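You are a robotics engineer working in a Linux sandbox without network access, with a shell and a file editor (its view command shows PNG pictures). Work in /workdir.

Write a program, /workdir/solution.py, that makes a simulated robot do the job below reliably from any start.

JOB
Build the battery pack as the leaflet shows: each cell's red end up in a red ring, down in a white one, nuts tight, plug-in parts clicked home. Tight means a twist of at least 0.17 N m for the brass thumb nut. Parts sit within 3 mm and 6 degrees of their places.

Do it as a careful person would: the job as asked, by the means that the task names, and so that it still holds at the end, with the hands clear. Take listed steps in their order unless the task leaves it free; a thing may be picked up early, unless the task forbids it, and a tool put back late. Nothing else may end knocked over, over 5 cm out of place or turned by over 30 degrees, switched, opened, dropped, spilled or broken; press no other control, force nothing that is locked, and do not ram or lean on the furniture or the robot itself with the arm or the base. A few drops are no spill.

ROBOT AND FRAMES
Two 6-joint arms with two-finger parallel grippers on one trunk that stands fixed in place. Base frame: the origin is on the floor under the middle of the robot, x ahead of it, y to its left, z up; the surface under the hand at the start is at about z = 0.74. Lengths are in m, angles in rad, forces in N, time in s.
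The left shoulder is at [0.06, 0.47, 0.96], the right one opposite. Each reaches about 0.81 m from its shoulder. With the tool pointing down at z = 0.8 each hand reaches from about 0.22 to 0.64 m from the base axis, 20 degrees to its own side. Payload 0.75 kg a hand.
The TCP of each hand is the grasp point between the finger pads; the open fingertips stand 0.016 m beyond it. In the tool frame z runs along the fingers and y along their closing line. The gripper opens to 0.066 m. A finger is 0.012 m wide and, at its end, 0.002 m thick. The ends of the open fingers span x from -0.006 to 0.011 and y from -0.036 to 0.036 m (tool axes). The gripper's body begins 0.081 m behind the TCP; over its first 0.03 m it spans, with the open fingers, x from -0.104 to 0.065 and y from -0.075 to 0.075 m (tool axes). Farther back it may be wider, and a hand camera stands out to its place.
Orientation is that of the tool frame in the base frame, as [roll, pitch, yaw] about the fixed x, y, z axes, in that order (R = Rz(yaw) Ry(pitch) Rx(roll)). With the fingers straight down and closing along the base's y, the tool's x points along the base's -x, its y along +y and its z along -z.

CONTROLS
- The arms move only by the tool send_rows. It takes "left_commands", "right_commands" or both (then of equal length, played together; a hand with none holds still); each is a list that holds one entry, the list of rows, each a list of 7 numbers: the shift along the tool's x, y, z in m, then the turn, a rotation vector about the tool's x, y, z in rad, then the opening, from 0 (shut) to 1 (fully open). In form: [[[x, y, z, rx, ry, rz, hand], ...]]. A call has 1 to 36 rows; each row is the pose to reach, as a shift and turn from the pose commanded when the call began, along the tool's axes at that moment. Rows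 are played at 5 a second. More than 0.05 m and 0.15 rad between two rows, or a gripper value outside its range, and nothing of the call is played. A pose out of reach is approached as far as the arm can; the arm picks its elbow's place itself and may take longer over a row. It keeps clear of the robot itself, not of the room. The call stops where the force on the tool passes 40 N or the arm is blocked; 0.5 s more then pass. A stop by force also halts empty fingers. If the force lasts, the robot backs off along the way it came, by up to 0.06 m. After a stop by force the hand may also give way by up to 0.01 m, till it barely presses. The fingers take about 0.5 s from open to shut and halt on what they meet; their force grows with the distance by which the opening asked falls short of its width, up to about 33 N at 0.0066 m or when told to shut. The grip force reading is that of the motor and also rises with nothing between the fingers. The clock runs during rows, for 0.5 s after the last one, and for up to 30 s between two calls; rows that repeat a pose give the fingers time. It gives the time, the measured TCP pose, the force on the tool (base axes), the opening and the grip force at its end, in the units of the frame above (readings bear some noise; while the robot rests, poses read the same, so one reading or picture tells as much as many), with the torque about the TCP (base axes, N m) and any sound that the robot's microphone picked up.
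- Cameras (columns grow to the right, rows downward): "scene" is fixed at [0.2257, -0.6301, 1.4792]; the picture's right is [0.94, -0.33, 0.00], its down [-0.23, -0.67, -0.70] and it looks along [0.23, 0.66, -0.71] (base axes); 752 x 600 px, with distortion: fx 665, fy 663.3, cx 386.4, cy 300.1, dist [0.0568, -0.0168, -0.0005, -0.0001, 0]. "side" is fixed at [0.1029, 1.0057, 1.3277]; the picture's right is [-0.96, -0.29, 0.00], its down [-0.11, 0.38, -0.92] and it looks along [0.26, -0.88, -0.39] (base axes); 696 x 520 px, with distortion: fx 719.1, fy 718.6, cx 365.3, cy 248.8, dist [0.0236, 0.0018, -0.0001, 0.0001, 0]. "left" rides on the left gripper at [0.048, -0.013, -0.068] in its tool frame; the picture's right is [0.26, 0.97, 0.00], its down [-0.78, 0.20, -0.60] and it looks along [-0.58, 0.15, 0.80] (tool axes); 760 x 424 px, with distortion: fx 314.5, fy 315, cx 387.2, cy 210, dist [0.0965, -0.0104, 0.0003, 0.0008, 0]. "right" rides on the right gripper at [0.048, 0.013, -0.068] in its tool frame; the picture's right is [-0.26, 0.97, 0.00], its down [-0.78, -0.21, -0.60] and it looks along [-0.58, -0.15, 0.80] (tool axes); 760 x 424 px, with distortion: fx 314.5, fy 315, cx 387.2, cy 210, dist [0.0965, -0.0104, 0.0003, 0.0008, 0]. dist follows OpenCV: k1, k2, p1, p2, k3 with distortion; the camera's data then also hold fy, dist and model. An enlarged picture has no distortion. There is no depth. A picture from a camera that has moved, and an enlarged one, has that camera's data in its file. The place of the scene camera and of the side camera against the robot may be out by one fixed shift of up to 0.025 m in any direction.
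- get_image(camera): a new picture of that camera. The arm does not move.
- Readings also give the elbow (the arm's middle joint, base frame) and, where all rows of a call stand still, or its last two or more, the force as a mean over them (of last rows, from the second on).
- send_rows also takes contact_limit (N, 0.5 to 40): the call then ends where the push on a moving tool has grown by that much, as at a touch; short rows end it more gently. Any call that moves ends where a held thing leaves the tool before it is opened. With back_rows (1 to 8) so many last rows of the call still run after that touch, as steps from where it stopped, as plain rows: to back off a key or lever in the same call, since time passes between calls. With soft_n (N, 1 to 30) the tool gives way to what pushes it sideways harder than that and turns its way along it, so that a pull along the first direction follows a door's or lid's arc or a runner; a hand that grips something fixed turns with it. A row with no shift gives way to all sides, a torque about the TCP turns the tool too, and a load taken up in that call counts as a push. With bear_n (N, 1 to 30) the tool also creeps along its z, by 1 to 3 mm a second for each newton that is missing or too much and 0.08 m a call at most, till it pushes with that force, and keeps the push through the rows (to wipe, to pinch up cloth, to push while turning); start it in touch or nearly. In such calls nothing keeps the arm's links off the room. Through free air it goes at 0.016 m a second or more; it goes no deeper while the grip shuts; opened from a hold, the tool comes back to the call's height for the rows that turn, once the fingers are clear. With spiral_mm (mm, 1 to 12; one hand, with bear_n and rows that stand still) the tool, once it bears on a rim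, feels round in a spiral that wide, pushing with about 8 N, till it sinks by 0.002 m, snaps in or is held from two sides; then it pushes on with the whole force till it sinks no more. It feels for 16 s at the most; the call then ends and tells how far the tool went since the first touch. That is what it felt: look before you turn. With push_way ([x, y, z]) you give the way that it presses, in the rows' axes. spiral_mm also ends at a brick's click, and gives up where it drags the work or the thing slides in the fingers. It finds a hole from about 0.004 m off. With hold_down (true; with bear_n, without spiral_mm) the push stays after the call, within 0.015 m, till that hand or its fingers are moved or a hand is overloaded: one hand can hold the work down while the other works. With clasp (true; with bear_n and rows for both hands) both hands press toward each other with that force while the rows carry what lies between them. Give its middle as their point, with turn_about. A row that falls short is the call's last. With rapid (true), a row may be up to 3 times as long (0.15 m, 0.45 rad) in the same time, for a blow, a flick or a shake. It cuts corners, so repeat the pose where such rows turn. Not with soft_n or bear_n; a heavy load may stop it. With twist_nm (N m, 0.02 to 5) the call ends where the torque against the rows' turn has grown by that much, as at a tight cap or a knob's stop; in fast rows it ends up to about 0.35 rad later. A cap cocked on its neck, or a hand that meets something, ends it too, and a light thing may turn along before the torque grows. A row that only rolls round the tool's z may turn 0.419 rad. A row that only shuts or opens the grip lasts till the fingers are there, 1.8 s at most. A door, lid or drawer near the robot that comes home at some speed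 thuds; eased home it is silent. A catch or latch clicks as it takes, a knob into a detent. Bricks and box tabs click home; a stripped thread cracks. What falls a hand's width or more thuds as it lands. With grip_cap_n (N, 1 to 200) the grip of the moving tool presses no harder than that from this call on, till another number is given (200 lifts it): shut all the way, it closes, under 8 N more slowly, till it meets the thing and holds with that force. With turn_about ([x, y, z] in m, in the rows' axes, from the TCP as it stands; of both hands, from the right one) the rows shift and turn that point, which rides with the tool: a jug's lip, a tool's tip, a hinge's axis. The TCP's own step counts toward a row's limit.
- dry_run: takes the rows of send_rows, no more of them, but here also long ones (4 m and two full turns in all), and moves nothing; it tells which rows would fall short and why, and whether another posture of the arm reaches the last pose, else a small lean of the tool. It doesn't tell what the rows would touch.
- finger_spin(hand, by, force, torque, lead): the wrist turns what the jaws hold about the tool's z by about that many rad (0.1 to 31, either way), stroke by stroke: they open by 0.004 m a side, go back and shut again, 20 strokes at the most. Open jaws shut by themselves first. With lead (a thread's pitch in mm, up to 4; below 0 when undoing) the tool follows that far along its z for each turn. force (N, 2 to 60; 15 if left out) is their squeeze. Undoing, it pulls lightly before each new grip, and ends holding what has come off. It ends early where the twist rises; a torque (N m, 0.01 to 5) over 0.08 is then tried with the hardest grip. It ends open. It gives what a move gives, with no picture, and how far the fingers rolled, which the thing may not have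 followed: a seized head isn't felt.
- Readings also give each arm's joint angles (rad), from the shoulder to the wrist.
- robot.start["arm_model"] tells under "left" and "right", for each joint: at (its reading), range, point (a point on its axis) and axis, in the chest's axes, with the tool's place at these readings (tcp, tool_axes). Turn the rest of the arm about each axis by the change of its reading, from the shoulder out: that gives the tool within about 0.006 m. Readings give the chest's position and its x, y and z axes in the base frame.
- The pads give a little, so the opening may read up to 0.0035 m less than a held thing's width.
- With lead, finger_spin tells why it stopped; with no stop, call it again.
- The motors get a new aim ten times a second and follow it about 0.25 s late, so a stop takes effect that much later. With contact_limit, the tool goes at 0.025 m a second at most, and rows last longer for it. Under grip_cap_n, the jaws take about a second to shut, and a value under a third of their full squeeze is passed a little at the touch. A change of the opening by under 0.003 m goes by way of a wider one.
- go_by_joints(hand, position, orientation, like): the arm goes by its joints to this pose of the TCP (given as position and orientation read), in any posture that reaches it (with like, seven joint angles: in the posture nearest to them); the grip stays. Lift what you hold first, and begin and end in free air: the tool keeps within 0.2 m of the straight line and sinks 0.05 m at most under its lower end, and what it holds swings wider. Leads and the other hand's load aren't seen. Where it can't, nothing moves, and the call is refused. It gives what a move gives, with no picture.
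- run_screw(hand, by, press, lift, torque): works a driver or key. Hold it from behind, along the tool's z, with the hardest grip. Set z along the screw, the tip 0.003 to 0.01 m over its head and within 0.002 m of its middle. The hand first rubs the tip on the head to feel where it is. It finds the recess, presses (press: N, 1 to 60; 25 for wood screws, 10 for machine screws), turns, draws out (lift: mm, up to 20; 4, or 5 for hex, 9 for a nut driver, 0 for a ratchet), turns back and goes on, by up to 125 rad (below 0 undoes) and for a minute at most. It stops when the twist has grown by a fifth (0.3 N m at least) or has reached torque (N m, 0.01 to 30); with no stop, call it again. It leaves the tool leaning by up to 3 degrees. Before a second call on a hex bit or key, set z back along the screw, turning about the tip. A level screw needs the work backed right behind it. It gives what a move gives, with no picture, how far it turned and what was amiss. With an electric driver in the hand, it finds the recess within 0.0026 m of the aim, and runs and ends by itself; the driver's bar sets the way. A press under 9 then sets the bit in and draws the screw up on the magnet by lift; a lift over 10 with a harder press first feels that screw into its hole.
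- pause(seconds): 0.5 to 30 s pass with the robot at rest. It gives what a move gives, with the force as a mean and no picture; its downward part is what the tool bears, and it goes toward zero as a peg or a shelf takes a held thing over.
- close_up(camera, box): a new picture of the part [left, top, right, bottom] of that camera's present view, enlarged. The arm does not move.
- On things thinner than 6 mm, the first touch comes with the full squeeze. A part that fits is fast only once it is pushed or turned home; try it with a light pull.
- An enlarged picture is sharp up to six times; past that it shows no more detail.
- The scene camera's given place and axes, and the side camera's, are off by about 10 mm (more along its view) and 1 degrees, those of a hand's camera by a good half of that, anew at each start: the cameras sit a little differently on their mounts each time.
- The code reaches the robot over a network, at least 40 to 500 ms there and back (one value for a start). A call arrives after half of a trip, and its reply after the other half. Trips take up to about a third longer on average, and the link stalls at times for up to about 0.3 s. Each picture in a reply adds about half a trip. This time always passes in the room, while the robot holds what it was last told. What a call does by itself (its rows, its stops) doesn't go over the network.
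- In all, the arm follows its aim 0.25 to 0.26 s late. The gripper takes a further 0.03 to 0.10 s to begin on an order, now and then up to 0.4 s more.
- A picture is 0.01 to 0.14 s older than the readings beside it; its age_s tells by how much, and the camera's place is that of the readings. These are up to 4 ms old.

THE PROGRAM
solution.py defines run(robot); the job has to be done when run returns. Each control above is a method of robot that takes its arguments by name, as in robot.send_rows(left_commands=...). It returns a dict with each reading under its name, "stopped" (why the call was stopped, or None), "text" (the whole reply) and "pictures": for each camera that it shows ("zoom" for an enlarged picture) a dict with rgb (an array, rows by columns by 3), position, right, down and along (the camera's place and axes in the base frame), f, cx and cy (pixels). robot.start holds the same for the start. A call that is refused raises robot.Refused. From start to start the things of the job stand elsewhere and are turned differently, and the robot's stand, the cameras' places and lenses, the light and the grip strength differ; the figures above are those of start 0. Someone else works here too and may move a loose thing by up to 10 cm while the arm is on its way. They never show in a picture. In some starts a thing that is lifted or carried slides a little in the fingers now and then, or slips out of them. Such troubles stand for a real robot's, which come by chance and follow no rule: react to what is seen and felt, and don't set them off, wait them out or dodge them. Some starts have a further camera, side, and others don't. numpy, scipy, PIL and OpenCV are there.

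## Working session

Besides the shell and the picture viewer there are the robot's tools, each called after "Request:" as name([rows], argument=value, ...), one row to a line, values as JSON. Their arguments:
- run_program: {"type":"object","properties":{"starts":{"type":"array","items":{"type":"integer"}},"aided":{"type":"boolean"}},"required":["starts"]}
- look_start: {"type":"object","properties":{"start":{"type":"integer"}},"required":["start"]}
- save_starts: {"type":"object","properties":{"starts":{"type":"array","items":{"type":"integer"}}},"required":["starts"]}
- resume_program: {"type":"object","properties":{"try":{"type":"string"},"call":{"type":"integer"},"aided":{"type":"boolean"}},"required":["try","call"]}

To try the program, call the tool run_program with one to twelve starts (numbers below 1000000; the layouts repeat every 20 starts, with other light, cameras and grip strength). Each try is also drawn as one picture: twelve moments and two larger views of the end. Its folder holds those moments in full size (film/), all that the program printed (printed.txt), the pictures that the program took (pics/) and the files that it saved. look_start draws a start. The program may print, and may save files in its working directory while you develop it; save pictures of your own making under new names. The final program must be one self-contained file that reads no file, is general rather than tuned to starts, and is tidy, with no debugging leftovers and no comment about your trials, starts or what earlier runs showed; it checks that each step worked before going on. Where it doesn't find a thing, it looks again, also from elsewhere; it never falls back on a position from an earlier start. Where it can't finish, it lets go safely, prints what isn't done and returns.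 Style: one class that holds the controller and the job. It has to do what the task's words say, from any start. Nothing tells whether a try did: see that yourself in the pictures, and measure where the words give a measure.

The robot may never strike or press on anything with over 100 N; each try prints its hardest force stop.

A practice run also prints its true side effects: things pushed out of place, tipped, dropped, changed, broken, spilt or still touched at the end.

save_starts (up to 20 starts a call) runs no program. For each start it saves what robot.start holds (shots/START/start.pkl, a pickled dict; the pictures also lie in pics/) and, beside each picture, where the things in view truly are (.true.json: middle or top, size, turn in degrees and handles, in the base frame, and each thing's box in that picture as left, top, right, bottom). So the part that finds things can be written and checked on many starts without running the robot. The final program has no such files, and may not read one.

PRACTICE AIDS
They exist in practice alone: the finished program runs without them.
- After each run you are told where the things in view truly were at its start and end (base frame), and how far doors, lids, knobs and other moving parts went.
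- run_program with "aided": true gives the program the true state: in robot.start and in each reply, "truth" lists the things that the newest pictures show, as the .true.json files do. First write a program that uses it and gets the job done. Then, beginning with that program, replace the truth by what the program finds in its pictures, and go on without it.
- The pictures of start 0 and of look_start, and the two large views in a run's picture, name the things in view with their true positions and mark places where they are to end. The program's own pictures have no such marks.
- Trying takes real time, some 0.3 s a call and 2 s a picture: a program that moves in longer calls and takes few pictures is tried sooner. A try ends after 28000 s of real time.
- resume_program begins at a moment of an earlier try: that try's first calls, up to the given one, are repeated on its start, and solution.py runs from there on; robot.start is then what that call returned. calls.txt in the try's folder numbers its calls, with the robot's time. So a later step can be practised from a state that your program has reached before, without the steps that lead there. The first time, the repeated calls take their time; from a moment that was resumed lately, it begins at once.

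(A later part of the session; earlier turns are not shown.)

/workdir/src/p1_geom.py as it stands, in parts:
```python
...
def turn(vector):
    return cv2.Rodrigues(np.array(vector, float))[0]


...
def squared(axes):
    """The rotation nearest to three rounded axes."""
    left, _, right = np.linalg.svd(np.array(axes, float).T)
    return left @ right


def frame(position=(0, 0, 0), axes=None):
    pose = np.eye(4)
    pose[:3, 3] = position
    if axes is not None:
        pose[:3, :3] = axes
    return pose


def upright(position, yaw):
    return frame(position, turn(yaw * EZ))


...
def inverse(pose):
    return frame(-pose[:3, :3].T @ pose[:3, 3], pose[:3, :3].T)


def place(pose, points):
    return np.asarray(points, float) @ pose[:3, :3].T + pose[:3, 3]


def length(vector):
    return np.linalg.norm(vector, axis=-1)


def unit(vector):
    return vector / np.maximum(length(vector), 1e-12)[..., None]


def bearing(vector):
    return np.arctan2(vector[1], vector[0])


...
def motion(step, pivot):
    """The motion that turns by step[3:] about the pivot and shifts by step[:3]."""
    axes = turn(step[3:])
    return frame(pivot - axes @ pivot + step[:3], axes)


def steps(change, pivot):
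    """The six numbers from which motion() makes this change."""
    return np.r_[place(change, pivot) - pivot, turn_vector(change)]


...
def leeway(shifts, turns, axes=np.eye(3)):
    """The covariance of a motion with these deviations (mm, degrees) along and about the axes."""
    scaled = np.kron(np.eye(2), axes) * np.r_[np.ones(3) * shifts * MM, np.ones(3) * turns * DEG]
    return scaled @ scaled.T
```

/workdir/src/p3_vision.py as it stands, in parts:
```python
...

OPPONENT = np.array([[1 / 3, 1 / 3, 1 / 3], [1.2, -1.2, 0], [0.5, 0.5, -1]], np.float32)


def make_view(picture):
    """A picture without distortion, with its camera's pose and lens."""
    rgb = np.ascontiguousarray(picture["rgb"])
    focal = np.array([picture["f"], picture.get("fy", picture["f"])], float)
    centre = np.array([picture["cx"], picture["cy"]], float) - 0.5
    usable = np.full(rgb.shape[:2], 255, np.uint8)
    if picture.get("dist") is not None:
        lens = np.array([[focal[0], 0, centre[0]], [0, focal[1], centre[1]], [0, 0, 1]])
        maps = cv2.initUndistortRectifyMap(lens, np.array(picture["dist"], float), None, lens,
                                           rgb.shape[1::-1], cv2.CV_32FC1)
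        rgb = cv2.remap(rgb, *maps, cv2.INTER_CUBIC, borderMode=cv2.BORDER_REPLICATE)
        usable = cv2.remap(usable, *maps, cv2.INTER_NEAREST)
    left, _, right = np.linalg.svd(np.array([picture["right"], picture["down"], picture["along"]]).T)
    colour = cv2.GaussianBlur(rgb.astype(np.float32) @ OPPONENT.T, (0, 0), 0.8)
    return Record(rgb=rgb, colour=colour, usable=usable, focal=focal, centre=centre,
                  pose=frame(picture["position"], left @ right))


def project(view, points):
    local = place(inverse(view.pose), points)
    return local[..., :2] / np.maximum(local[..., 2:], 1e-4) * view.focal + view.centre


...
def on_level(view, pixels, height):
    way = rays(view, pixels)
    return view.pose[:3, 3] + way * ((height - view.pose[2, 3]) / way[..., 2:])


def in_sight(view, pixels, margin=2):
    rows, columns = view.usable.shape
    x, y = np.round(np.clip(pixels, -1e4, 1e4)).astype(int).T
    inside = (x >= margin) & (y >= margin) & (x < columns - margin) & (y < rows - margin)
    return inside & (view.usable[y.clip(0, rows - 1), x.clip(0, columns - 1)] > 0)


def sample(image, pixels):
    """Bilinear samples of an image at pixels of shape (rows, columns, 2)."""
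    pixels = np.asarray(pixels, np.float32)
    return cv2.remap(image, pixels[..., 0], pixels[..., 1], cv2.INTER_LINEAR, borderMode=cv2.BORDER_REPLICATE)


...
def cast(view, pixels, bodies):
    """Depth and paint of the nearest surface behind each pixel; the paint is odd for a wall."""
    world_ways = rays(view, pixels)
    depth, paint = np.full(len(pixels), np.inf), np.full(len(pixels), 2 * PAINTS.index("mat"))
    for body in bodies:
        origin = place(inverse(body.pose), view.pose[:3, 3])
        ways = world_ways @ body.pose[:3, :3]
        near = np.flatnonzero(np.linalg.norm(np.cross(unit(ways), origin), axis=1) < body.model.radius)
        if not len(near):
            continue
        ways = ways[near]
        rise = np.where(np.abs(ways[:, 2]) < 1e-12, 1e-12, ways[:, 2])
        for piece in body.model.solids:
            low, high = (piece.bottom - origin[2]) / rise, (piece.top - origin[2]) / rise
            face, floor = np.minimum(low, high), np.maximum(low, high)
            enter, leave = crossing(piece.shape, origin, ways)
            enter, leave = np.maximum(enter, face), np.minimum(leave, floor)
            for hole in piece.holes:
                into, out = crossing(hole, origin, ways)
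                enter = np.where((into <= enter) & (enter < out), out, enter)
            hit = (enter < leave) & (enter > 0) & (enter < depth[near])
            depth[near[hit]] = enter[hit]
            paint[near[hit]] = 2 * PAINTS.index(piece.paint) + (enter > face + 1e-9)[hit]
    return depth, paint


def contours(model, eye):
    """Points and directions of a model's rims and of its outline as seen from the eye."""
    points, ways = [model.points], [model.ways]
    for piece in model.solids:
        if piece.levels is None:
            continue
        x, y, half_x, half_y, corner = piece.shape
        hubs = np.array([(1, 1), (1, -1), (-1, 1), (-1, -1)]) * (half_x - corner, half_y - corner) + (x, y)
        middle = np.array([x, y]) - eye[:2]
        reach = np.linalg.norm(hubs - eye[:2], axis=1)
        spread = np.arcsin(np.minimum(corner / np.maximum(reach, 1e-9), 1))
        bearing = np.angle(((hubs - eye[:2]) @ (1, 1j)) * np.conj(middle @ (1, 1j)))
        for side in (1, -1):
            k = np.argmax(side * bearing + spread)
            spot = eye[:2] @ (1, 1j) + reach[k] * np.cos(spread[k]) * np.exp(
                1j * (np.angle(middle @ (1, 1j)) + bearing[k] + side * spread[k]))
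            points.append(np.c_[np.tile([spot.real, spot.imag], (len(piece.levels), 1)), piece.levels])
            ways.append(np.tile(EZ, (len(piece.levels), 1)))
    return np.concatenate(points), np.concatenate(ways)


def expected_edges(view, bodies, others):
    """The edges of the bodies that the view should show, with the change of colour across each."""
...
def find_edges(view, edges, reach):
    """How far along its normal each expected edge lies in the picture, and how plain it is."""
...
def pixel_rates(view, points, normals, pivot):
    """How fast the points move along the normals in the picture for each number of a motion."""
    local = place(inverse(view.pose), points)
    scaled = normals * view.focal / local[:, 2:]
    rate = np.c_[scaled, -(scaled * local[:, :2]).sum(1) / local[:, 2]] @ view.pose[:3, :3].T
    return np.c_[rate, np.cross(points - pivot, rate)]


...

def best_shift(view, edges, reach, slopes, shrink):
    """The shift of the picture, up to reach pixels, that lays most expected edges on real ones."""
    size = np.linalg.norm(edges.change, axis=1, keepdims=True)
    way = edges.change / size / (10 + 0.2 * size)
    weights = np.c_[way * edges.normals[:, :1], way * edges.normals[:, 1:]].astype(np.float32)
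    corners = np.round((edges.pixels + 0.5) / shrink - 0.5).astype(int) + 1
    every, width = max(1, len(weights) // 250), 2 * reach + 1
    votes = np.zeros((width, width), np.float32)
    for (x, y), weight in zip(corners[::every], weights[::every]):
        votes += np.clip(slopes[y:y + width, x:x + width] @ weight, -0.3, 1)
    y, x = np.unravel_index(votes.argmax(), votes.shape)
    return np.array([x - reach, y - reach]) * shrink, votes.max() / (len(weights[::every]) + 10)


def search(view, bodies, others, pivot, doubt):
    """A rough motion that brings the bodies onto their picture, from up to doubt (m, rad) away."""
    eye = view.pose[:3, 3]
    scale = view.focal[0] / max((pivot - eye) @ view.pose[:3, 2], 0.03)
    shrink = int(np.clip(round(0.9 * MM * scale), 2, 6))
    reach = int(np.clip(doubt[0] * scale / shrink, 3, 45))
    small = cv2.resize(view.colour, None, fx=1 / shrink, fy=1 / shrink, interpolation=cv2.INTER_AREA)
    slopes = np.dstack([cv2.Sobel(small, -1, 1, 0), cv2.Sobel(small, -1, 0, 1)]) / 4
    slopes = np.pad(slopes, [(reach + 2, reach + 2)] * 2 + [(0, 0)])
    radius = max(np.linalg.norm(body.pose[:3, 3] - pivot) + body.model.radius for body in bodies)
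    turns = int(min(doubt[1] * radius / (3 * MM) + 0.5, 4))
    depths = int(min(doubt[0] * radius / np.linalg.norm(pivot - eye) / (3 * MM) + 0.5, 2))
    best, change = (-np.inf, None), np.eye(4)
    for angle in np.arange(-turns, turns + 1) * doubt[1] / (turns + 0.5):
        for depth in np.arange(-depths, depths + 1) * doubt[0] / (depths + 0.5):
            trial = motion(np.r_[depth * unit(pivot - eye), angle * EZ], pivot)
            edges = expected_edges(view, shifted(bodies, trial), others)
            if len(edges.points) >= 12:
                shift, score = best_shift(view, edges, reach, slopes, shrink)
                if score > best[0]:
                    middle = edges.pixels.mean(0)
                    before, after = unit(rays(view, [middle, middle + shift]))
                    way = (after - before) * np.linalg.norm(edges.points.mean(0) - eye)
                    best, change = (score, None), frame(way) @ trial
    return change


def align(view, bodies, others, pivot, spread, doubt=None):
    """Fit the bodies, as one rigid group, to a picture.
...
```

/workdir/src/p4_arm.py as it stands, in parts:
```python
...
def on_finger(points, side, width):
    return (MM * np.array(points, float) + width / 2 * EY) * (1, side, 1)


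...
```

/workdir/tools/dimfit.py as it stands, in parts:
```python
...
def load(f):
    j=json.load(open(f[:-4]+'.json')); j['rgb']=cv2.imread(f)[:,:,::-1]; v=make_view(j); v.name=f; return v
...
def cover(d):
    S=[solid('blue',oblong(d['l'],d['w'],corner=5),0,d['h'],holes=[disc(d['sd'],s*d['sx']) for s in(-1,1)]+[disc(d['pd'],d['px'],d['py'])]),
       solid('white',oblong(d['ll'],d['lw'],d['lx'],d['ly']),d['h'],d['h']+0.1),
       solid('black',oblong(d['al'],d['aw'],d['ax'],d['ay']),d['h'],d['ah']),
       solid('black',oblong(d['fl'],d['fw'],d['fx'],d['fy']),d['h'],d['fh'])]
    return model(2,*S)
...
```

```bash
cd /workdir
cat > src/p2_models.py <<'EOF'
# ---------------------------------------------------------------------------- the parts

COLOURS = {
    "mat": (135, 105, 66), "black": (36, 36, 38), "red": (185, 55, 52), "white": (190, 190, 186),
    "alloy": (165, 165, 170), "steel": (140, 138, 135), "yellow": (195, 160, 40), "teal": (55, 165, 170),
    "blue": (45, 80, 155), "sky": (50, 130, 205), "brass": (200, 155, 50), "copper": (200, 112, 58),
    "green": (50, 150, 65), "board": (160, 38, 36), "grey": (88, 90, 96), "tin": (150, 135, 110),
}
OPPONENT = np.array([[1 / 3, 1 / 3, 1 / 3], [1.2, -1.2, 0], [0.5, 0.5, -1]], np.float32)
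PAINTS = list(COLOURS)
PAINT_COLOURS = np.array([np.multiply(COLOURS[name], shade) for name in PAINTS for shade in (1, 0.68)]) @ OPPONENT.T


def disc(diameter, x=0, y=0):
    return tuple(MM * np.array([x, y, diameter / 2, diameter / 2, diameter / 2]))


def oblong(long_side, short_side, x=0, y=0, corner=0):
    return tuple(MM * np.array([x, y, long_side / 2, short_side / 2, corner]))


def rim(shape, spacing):
    """Points along a shape's rim, with its direction at each."""
    x, y, half_x, half_y, corner = shape
    if corner >= max(half_x, half_y):
        angle = np.linspace(0, 2 * np.pi, int(max(12, 2 * np.pi * corner / spacing)), endpoint=False)
        out = np.c_[np.cos(angle), np.sin(angle)]
        return out * corner + (x, y), out[:, ::-1] * (-1, 1)
    points, ways = [], []
    for way, half, aside in (((1, 0), half_x, half_y), ((0, 1), half_y, half_x)):
        number = int(max(2, 2 * (half - corner) / spacing))
        along = ((np.arange(number) + 0.5) / number * 2 - 1) * (half - corner - 0.3 * MM)
        for side in (1, -1):
            points.append(np.outer(along, way) + side * aside * np.array(way[::-1]) + (x, y))
            ways.append(np.tile(way, (number, 1)))
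    return np.concatenate(points), np.concatenate(ways)


def solid(paint, shape, bottom, top, holes=(), edges="top bottom walls holes"):
    """An upright prism; edges names those of its edges that are looked for in pictures."""
    return Record(paint=paint, shape=shape, bottom=bottom * MM, top=top * MM, holes=list(holes), edges=edges)


def mark(paint, shape, height, holes=()):
    return solid(paint, shape, height - 0.05, height + 0.05, holes, "top holes")


def model(spacing, *solids):
    """A part made of prisms, with points on its edges every so many millimetres."""
    points, ways, corners = [np.zeros((0, 3))], [np.zeros((0, 3))], []
    for piece in solids:
        rims = [(piece.shape, getattr(piece, face)) for face in ("top", "bottom") if face in piece.edges]
        rims += [(hole, piece.top) for hole in piece.holes if "holes" in piece.edges]
        for shape, height in rims:
            flat, way = rim(shape, spacing * MM)
            points.append(np.c_[flat, np.full(len(flat), height)])
            ways.append(np.c_[way, np.zeros(len(way))])
        number = int(max(2, (piece.top - piece.bottom) / (spacing * MM))) * ("walls" in piece.edges)
        piece.levels = piece.bottom + (np.arange(number) + 0.5) / max(number, 1) * (piece.top - piece.bottom)
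        corners += [(x, y, z) for x, y in rim(piece.shape, 8 * MM)[0] for z in (piece.bottom, piece.top)]
    return Record(solids=solids, points=np.concatenate(points), ways=np.concatenate(ways),
                  corners=np.array(corners), radius=length(corners).max() + 4 * MM)


POCKETS = [(x, y) for x in (-43, -17, 17, 43) for y in (-17, 17)]
STUDS = (-72, 72)
RING_LEVEL = 32


def holder_model(ring_paints):
    return model(
        2.5, solid("alloy", oblong(171.2, 95.3), 0, 9.3, edges="top bottom"),
        solid("black", oblong(117.7, 65.5, corner=4), 9.3, RING_LEVEL, [disc(19, *pocket) for pocket in POCKETS],
              "top bottom walls"),
        solid("yellow", oblong(22, 11.8, -62, -40, 1), 9.3, 18.1),
        *(mark(paint, disc(25, *pocket), RING_LEVEL, [disc(21, *pocket)]) for paint, pocket in zip(ring_paints, POCKETS)),
        *(solid("steel", disc(12, x), 9.3, 61.5, edges="top walls") for x in STUDS),
        *(solid("steel", disc(5.9, x), 61.5, 105, edges="walls") for x in STUDS))


MODELS = {
    "cell": model(1.5, solid("teal", disc(17.8), -31.7, 31.7),
                  solid("red", disc(14), 31.7, 32, edges="top"), solid("tin", disc(6.5), 32, 32.5, edges="top"),
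                  solid("tin", disc(13), -32.3, -31.7, edges="bottom")),
    "grid": model(2.5, solid("white", oblong(164, 59, corner=5), 0.15, 7.85,
                             [disc(19.1, *pocket) for pocket in POCKETS] + [disc(7, x) for x in STUDS]),
                  *(solid("white", disc(5, x), 7.85, 21, edges="top walls") for x, _ in POCKETS[::2])),
    "plate": model(1.5, solid("copper", oblong(44, 52, corner=4), 0, 2.8, [disc(6.1, x) for x in (-13, 13)]),
                   solid("black", oblong(10.4, 41.3), 2.8, 14.7)),
    "cover": model(2, solid("blue", oblong(164, 59, corner=5), 0.15, 7.85,
                            [disc(6.9, x) for x in STUDS] + [disc(5.2, -0.6, -14.1)]),
                   mark("white", oblong(40.2, 9.1, -33.9, -18), 7.9),
                   solid("black", oblong(37.2, 9.1, 33.3, 8), 7.85, 17),
                   solid("black", oblong(20.6, 7.1, -36, 8), 7.85, 17)),
    "nut": model(1.5, solid("brass", disc(23.6), 3, 12.3, [disc(6.4)]), solid("brass", disc(14), 0, 3, edges="")),
    "board": model(1.2, solid("board", oblong(45, 30), -1.6, 0), solid("alloy", oblong(30, 9.8, 0, 8), 0, 8),
                   solid("black", oblong(11, 5, -7, -8), 0, 1.5, edges="top"),
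                   solid("black", oblong(5.5, 4.5, 11, -8), 0, 1.5, edges="top")),
    "fuse": model(1, solid("sky", oblong(18.2, 5), 6.7, 18.6), solid("steel", oblong(14.5, 1), 0, 6.7, edges="")),
    "probe": model(1.2, solid("green", disc(12.8), 26, 43.5), solid("steel", disc(4), 0, 26, edges="walls")),
}

# How high above the mat a part's frame lies in the supply, and what it rests on there (in its own frame).
REST = {"cell": 9.3, "grid": 10, "plate": 0, "cover": 10, "nut": 0, "board": 13.5, "fuse": 4, "probe": 2}
RAILS = model(3, *(solid("mat", oblong(6, 70, x), -10, 0) for x in (-60, 60)))
STANDS = {"grid": RAILS, "cover": RAILS,
          "board": model(3, solid("grey", oblong(40, 14), -13.5, -5)),
          "fuse": model(3, solid("grey", oblong(25.4, 11.9), -4, 5.9)),
          "probe": model(3, solid("grey", oblong(17.6, 17.6), -2, 24.7))}


def clearance(points, bodies):
    """The least distance from the points to the bodies, below zero where they go in."""
    least = np.inf
    for body in bodies:
        local = place(inverse(body.pose), points[length(points - body.pose[:3, 3]) < body.model.radius + 0.05])
        for piece in body.model.solids if len(local) else ():
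            x, y, half_x, half_y, corner = piece.shape
            out = np.abs(local[:, :2] - (x, y)) - (half_x - corner, half_y - corner)
            aside = length(np.maximum(out, 0)) + np.minimum(out.max(1), 0) - corner
            out = np.c_[aside, np.maximum(piece.bottom - local[:, 2], local[:, 2] - piece.top)]
            least = min(least, (length(np.maximum(out, 0)) + np.minimum(out.max(1), 0)).min())
    return least
EOF
python3 - <<'EOF'
import re
s=open('/workdir/src/p3_vision.py').read()
s=s.replace("""OPPONENT = np.array([[1 / 3, 1 / 3, 1 / 3], [1.2, -1.2, 0], [0.5, 0.5, -1]], np.float32)


""","")
s=s.replace("""    left, _, right = np.linalg.svd(np.array([picture["right"], picture["down"], picture["along"]]).T)
""","")
s=s.replace("""left @ right))""","""squared([picture["right"], picture["down"], picture["along"]])))""")
s=s.replace("        if piece.levels is None:\n","        if not len(piece.levels):\n")
s=s.replace("bearing = np.angle","heading = np.angle").replace("side * bearing + spread","side * heading + spread").replace("bearing[k]","heading[k]")
s=re.sub(r"np\.linalg\.norm\((.*?), axis=1\)",r"length(\1)",s)
s=s.replace("np.linalg.norm(edges.change, axis=1, keepdims=True)","length(edges.change)[:, None]").replace("np.linalg.norm(","length(")
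s=s.replace('''def best_shift(''','''def slope_field(view, shrink, reach):
    """The colour's slopes across and down a shrunken picture, padded for shifts up to reach."""
    small = cv2.resize(view.colour, None, fx=1 / shrink, fy=1 / shrink, interpolation=cv2.INTER_AREA)
    slopes = np.dstack([cv2.Sobel(small, -1, 1, 0), cv2.Sobel(small, -1, 0, 1)]) / 4
    return np.pad(slopes, [(reach + 2, reach + 2)] * 2 + [(0, 0)])


def best_shift(''')
s=s.replace('''    small = cv2.resize(view.colour, None, fx=1 / shrink, fy=1 / shrink, interpolation=cv2.INTER_AREA)
    slopes = np.dstack([cv2.Sobel(small, -1, 1, 0), cv2.Sobel(small, -1, 0, 1)]) / 4
    slopes = np.pad(slopes, [(reach + 2, reach + 2)] * 2 + [(0, 0)])
''','''    slopes = slope_field(view, shrink, reach)
''')
open('/workdir/src/p3_vision.py','w').write(s)
EOF
cat > src/p5_find.py <<'EOF'
# ---------------------------------------------------------------------------- finding things

def finger_edges(view, pose, width, sides=(1, -1)):
    """The fingers' outlines as a view should show them, for a hand at this pose."""
    points, ways, insides = [], [], []
    for side in sides:
        for *corners, number in FINGER_EDGES:
            start, end, inside = place(pose, on_finger(corners, side, width))
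            points.append(start + np.outer(np.arange(1, number + 1) / (number + 1), end - start))
            ways.append(np.tile(unit(end - start), (number, 1)))
            insides.append(np.tile(inside, (number, 1)))
    points, ways, insides = (np.concatenate(listed) for listed in (points, ways, insides))
    pixels = project(view, points)
    normals = unit(project(view, points + 1e-4 * ways) - pixels)[:, ::-1] * (1, -1)
    normals *= np.sign(((pixels - project(view, insides)) * normals).sum(1))[:, None]
    keep = in_sight(view, pixels)
    return Record(points=points[keep], pixels=pixels[keep], normals=normals[keep],
                  change=np.tile([90.0, 10, 10], (keep.sum(), 1)))


def fit_fingers(view, width):
    """Where a view posed in the hand's frame shows the hand, and the share of the fingers' edges met."""
    slopes, rates, shifts, tips = slope_field(view, 2, 30), [], [], np.zeros(3)
    for side in (1, -1):
        edges = finger_edges(view, np.eye(4), width, [side])
        near = edges.points[:, 2] > -21 * MM
        edges = Record(**{key: value[near] for key, value in vars(edges).items()})
        for way, shift in zip(np.eye(2), best_shift(view, edges, 30, slopes, 2)[0]):
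            rates.append(pixel_rates(view, edges.points, np.tile(way, (near.sum(), 1)), tips)[:, :3])
            shifts.append(np.full(near.sum(), shift))
    pose = frame(np.linalg.lstsq(np.concatenate(rates), np.concatenate(shifts), rcond=None)[0])
    belief = np.linalg.inv(leeway(6, 0.4))
    for reach in (16, 12, 8, 6, 4, 3, 2, 2):
        edges = finger_edges(view, pose, width)
        shift, plain = find_edges(view, edges, reach)
        rates, weights = pixel_rates(view, edges.points, edges.normals, pose[:3, 3]), plain
        for _ in range(6):
            step = np.linalg.solve(rates.T @ (rates * weights[:, None]) + belief,
                                   rates.T @ (weights * shift) - belief @ steps(pose, tips))
            weights = plain / (1 + (3 * (rates @ step - shift) / reach) ** 2)
        pose = motion(step, pose[:3, 3]) @ pose
    return pose, (weights > 0.4).mean()


def hide_fingers(view, pose, width):
    """Mark as unusable what the fingers of a hand at this pose cover."""
    margin = max(1, int(view.focal[0] / 60))
    for points in (FINGER, KNUCKLE):
        for side in (1, -1):
            pixels = project(view, place(pose, on_finger(points, side, width)))
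            outline = cv2.convexHull(np.clip(pixels, -3e4, 3e4).astype(np.int32))
            cv2.fillConvexPoly(view.usable, outline, 0)
            cv2.polylines(view.usable, [outline], True, 0, margin)


def colours_at(view, points):
    """The colours that the view shows at those of the points that it covers."""
    pixels = project(view, points)
    pixels = pixels[in_sight(view, pixels)]
    return sample(view.rgb, pixels[None])[0].astype(float) if len(pixels) else np.zeros((0, 3))


def circle(diameter, x, y, z):
    flat = rim(disc(diameter, x, y), 1.5 * MM)[0]
    return np.c_[flat, np.full(len(flat), z * MM)]


def redness(colours):
    return (colours[:, 0] - colours[:, 1]) / np.maximum(colours[:, 0] + colours[:, 1], 1)


def from_above(view, height):
    """The view redrawn at a pixel a millimetre on a level, its usable part and the place of its corner."""
    size = 700
    corner = on_level(view, view.centre * (1, 0.6), height) - size / 2 * MM * (EX + EY)
    points = corner + MM * np.dstack([*np.meshgrid(np.arange(size), np.arange(size)), np.zeros((size, size))])
    pixels = project(view, points)
    usable = in_sight(view, pixels.reshape(-1, 2)).reshape(size, size)
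    return sample(view.rgb, np.clip(pixels, -1e4, 1e4)), usable & (length(points - view.pose[:3, 3]) < 0.6), corner


def holder_guess(view, level):
    """The pose, but for a half turn, at which the view is most like the holder's eight rings."""
    rgb, usable, corner = from_above(view, level + RING_LEVEL * MM)
    light, radius = np.log(rgb[..., 0].astype(np.float32) + 10), np.hypot(*np.mgrid[-17:18, -17:18])
    inner, ring, outer = (cv2.filter2D(light, -1, band / band.sum()) for band in
                          (np.float32((radius >= low) & (radius < high)) for low, high in ((5, 9), (10.3, 12.7), (13.7, 16))))
    rings = cv2.dilate(np.clip(np.minimum(ring - inner, ring - outer), 0, 0.4) * usable, np.ones((3, 3)))
    rings, best = np.pad(rings, 50), (0, None)
    for yaw in np.arange(0, 180, 3) * DEG:
        corners = np.round(50 + np.array(POCKETS) @ turn(yaw * EZ)[:2, :2].T).astype(int)
        votes = sum(rings[y:y + len(light), x:x + len(light)] for x, y in corners)
        y, x = np.unravel_index(votes.argmax(), votes.shape)
        if votes.max() > best[0]:
            best = votes.max(), upright(corner + MM * np.array([x, y, -RING_LEVEL]), yaw)
    return best[1]


def read_holder(view, pose):
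    """The holder as the view shows it at this pose: turned as its yellow plug tells, with its rings' colours."""
    def yellowness(trial):
        colours = colours_at(view, place(trial, circle(6, -62, -40, 18)))
        return np.median((colours[:, 1] - colours[:, 2]) / (colours[:, 1] + colours[:, 2] + 1)) if len(colours) else 0

    pose = max(pose, pose @ upright(0, np.pi), key=yellowness)
    rings = [colours_at(view, place(pose, circle(23, *pocket, RING_LEVEL))) for pocket in POCKETS]
    if yellowness(pose) < 0.25 or min(len(colours) for colours in rings) < 15:
        return None
    paints = ["red" if np.median(redness(colours)) > 0.22 else "white" for colours in rings]
    return Record(kind="holder", pose=pose, paints=paints, model=holder_model(paints))


# What gives a part away: hues (degrees), least saturation and brightness, the patch's height above the
# mat and its sides (mm).
LOOKS = {
    "cell": ((160, 196), 0.42, 60, 10, (65, 18)),
    "grid": (None, 0, 135, 18, (164, 59)),
    "plate": ((8, 28), 0.6, 90, 3, (52, 44)),
    "cover": ((210, 235), 0.5, 50, 18, (164, 59)),
    "nut": ((36, 58), 0.63, 80, 8, (26, 24)),
    "board": ((345, 370), 0.55, 60, 13, (45, 30)),
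    "fuse": ((197, 220), 0.55, 80, 18, (19, 9)),
    "probe": ((105, 155), 0.4, 50, 38, (20, 13)),
}


def sightings(view, kind, level, mat):
    """Rough poses of the patches that have this kind of part's colour and size and lie on the mat."""
    hues, least_saturation, least_value, height, sides = LOOKS[kind]
    rgb, usable, corner = from_above(view, level + height * MM)
    rgb = cv2.GaussianBlur(rgb, (0, 0), 0.8) * np.float32(np.divide(COLOURS["mat"], mat))
    hue, saturation, value = cv2.split(cv2.cvtColor(rgb, cv2.COLOR_RGB2HSV))
    on_mat = (np.abs(hue - 34) < 9) & (np.abs(saturation - 0.5) < 0.14)
    match = saturation < 0.16 if hues is None else (hue - hues[0]) % 360 < hues[1] - hues[0]
    match = np.uint8(match & (saturation > least_saturation) & (value > least_value) & usable)
    match = cv2.morphologyEx(match, cv2.MORPH_OPEN, np.ones((2, 2)))
    match = cv2.morphologyEx(match, cv2.MORPH_CLOSE, np.ones((7, 7)))
    poses = []
    for outline in cv2.findContours(match, cv2.RETR_EXTERNAL, cv2.CHAIN_APPROX_SIMPLE)[0]:
        middle, size, angle = cv2.minAreaRect(outline)
        if not all(0.65 * side - 2 < seen < 1.25 * side + 9 for seen, side in zip(sorted(size)[::-1], sides)):
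            continue
        around = np.zeros_like(match)
        cv2.polylines(around, [np.int32(cv2.boxPoints((middle, np.add(size, 24), angle)))], True, 1, 5)
        if on_mat[(around > 0) & usable].sum() > 0.3 * usable[around > 0].sum():
            yaw = (angle + 90 * (size[1] > size[0]) + 90 * (kind == "plate")) * DEG
            pose = upright(corner + MM * np.r_[middle, REST[kind] - height], yaw)
            poses.append(pose @ frame(axes=turn(np.pi / 2 * EY)) if kind == "cell" else pose)
    return poses
EOF
cat > tools/lib.py <<'EOF'
import pickle,json,glob,sys,time,os
PARTS=sorted(glob.glob('/workdir/src/p[0-9]*.py'))
for f in PARTS: exec(compile(open(f).read(),f,'exec'))
np.set_printoptions(precision=2,suppress=True,linewidth=200)
def rd(r,h): return frame(r[h+'_position'],Rotation.from_euler('xyz',r[h+'_orientation']).as_matrix())
def overlay(v,bodies,others=(),sc=1,reach=3):
    e=expected_edges(v,bodies,others); im=cv2.resize(v.rgb[:,:,::-1].copy(),None,fx=sc,fy=sc,interpolation=cv2.INTER_CUBIC)
    if len(e.points):
        s,w=find_edges(v,e,reach)
        for p,a,b in zip(e.pixels,s,w):
            cv2.circle(im,tuple((((p+.5)*sc-.5)*16).astype(int)),12,(0,255,0) if b>0 and abs(a)<1 else (0,255,255) if b>0 else (255,0,255),-1,cv2.LINE_AA,4)
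    return im
def mont(ims,cols,out='/workdir/v/m.png',sc=1):
    h=max(i.shape[0] for i in ims); w=max(i.shape[1] for i in ims); rows=-(-len(ims)//cols)
    M=np.zeros((rows*h,cols*w,3),np.uint8)
    for k,i in enumerate(ims): M[k//cols*h:k//cols*h+i.shape[0],k%cols*w:k%cols*w+i.shape[1]]=i
    cv2.imwrite(out,cv2.resize(M,None,fx=sc,fy=sc,interpolation=cv2.INTER_AREA))
EOF
cat > tools/t.py <<'EOF'
exec(open('/workdir/tools/lib.py').read())
ims=[]
for st in range(20):
    s=pickle.load(open(f'shots/{st}/start.pkl','rb'))
    for h in('right',):
        v=make_view(s['pictures'][h]); H=rd(s,h)@TIPS; v.pose=inverse(H)@v.pose
        t=time.time(); F,sh=fit_fingers(v,.066); v.pose=H@inverse(F)@v.pose; hide_fingers(v,H,.066); t1=time.time()
        g=holder_guess(v,.745); t2=time.time()
        b=Record(model=holder_model(['white']*8),pose=g)
        r=align(v,[b],[],g[:3,3],leeway(10,4),(0.008,0.0)); P=r.change@g
        hd=read_holder(v,P)
        print(st,'fing %.2f'%sh,steps(F,np.zeros(3))/([MM]*3+[DEG]*3),'share %.2f'%r.share,P[:3,3]/MM,'%.1f'%(bearing(P[:3,0])/DEG),hd and (''.join(p[0] for p in hd.paints),round(bearing(hd.pose[:3,0])/DEG)),'%.2f %.2f %.2f'%(t1-t,t2-t1,time.time()-t2))
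        b.pose=P; im=overlay(v,[b]); im[v.usable==0,0]=120; ims.append(im)
mont(ims[:12],3,sc=.65)
EOF
python3 tools/t.py
```

```text
0 fing 0.78 [ 5.37 -0.45 -9.7  -0.21 -0.46 -0.16] share 0.70 [512.84 -64.11 749.58] 89.5 ('wwrrwwrr', -91) 0.02 0.30 0.15
1 fing 0.79 [ 5.31  0.17  2.66  0.11 -0.31  0.29] share 0.62 [511.43 -57.96 749.62] 93.4 ('wwrrwwrr', -87) 0.02 0.28 0.15
2 fing 0.88 [ 9.44  6.33 -6.92 -0.5  -0.07  0.08] share 0.67 [505.72 -59.73 748.16] 86.0 ('wwrrwwrr', -94) 0.02 0.28 0.15
3 fing 0.86 [ 0.46  0.87 -1.01  0.16  0.28  0.64] share 0.71 [515.3  -77.47 746.97] 89.7 ('wwrrwwrr', -90) 0.02 0.29 0.14
4 fing 0.80 [-5.77 -2.94  8.45 -0.49  0.14  0.79] share 0.64 [499.41 -32.68 749.19] 90.3 None 0.02 0.23 0.07
5 fing 0.70 [-5.84 -4.41  2.5  -0.65 -0.18  0.49] share 0.66 [513.73 -52.8  750.31] 89.5 None 0.01 0.19 0.07
6 fing 0.94 [-2.33  0.43  2.65 -0.24  0.1  -0.1 ] share 0.40 [531.6  -45.7  752.13] 88.3 ('wwrwwwrr', -92) 0.01 0.20 0.08
7 fing 0.88 [ 9.94  3.03 -1.55  0.    0.33  0.24] share 0.73 [528.47 -79.51 753.04] 91.3 ('wwrrwwrr', -89) 0.02 0.21 0.09
8 fing 0.84 [ 2.37 -6.66 -1.89 -0.53 -0.02  0.11] share 0.66 [516.14 -53.07 752.79] 89.4 None 0.01 0.20 0.07
9 fing 0.75 [ 1.06 -4.43  5.66 -0.16 -0.01  0.1 ] share 0.66 [504.18 -58.11 748.56] 88.4 None 0.01 0.19 0.06
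10 fing 0.81 [-5.28  0.93  0.09 -0.08 -0.28 -0.55] share 0.65 [509.87 -48.78 750.45] 89.9 None 0.01 0.19 0.06
11 fing 0.85 [-1.81  3.99 -2.07 -0.48  0.03 -0.03] share 0.70 [499.37 -78.76 742.08] 87.0 ('wwrrwwrr', -93) 0.01 0.22 0.11
12 fing 0.82 [ 8.43 -4.67  0.03 -0.19  0.14  0.11] share 0.67 [499.51 -46.87 746.55] 95.6 None 0.02 0.27 0.10
13 fing 0.70 [-7.42  0.97  6.54 -0.88 -0.06 -0.01] share 0.66 [521.64 -42.65 755.79] 91.1 None 0.02 0.28 0.12
14 fing 0.68 [-3.27 -1.57  1.43 -0.14  0.02  0.04] share 0.19 [ 518.15 -119.69  750.46] 88.5 None 0.02 0.23 0.11
15 fing 0.79 [-4.29  1.82 11.95  0.11 -0.14 -0.32] share 0.65 [508.97 -43.42 750.76] 89.4 None 0.02 0.23 0.10
16 fing 0.91 [ 1.24  0.48 -5.32  0.31 -0.23 -0.37] share 0.71 [491.9  -40.06 742.64] 90.4 ('wwrrwwrr', -90) 0.02 0.24 0.12
17 fing 0.93 [-9.06 -1.49 11.42 -0.36  0.28  0.18] share 0.72 [512.26 -75.17 749.11] 85.4 ('wwrrwwrr', -95) 0.02 0.24 0.11
18 fing 0.79 [ 9.06  7.73 -7.99 -0.22  0.23  0.13] share 0.65 [493.87 -45.27 743.44] 91.6 ('wwrrwwrr', -88) 0.02 0.24 0.12
19 fing 0.85 [ 3.27 -1.44  3.18 -0.38  0.1   0.23] share 0.64 [519.29 -46.21 755.51] 92.1 None 0.02 0.23 0.11
```

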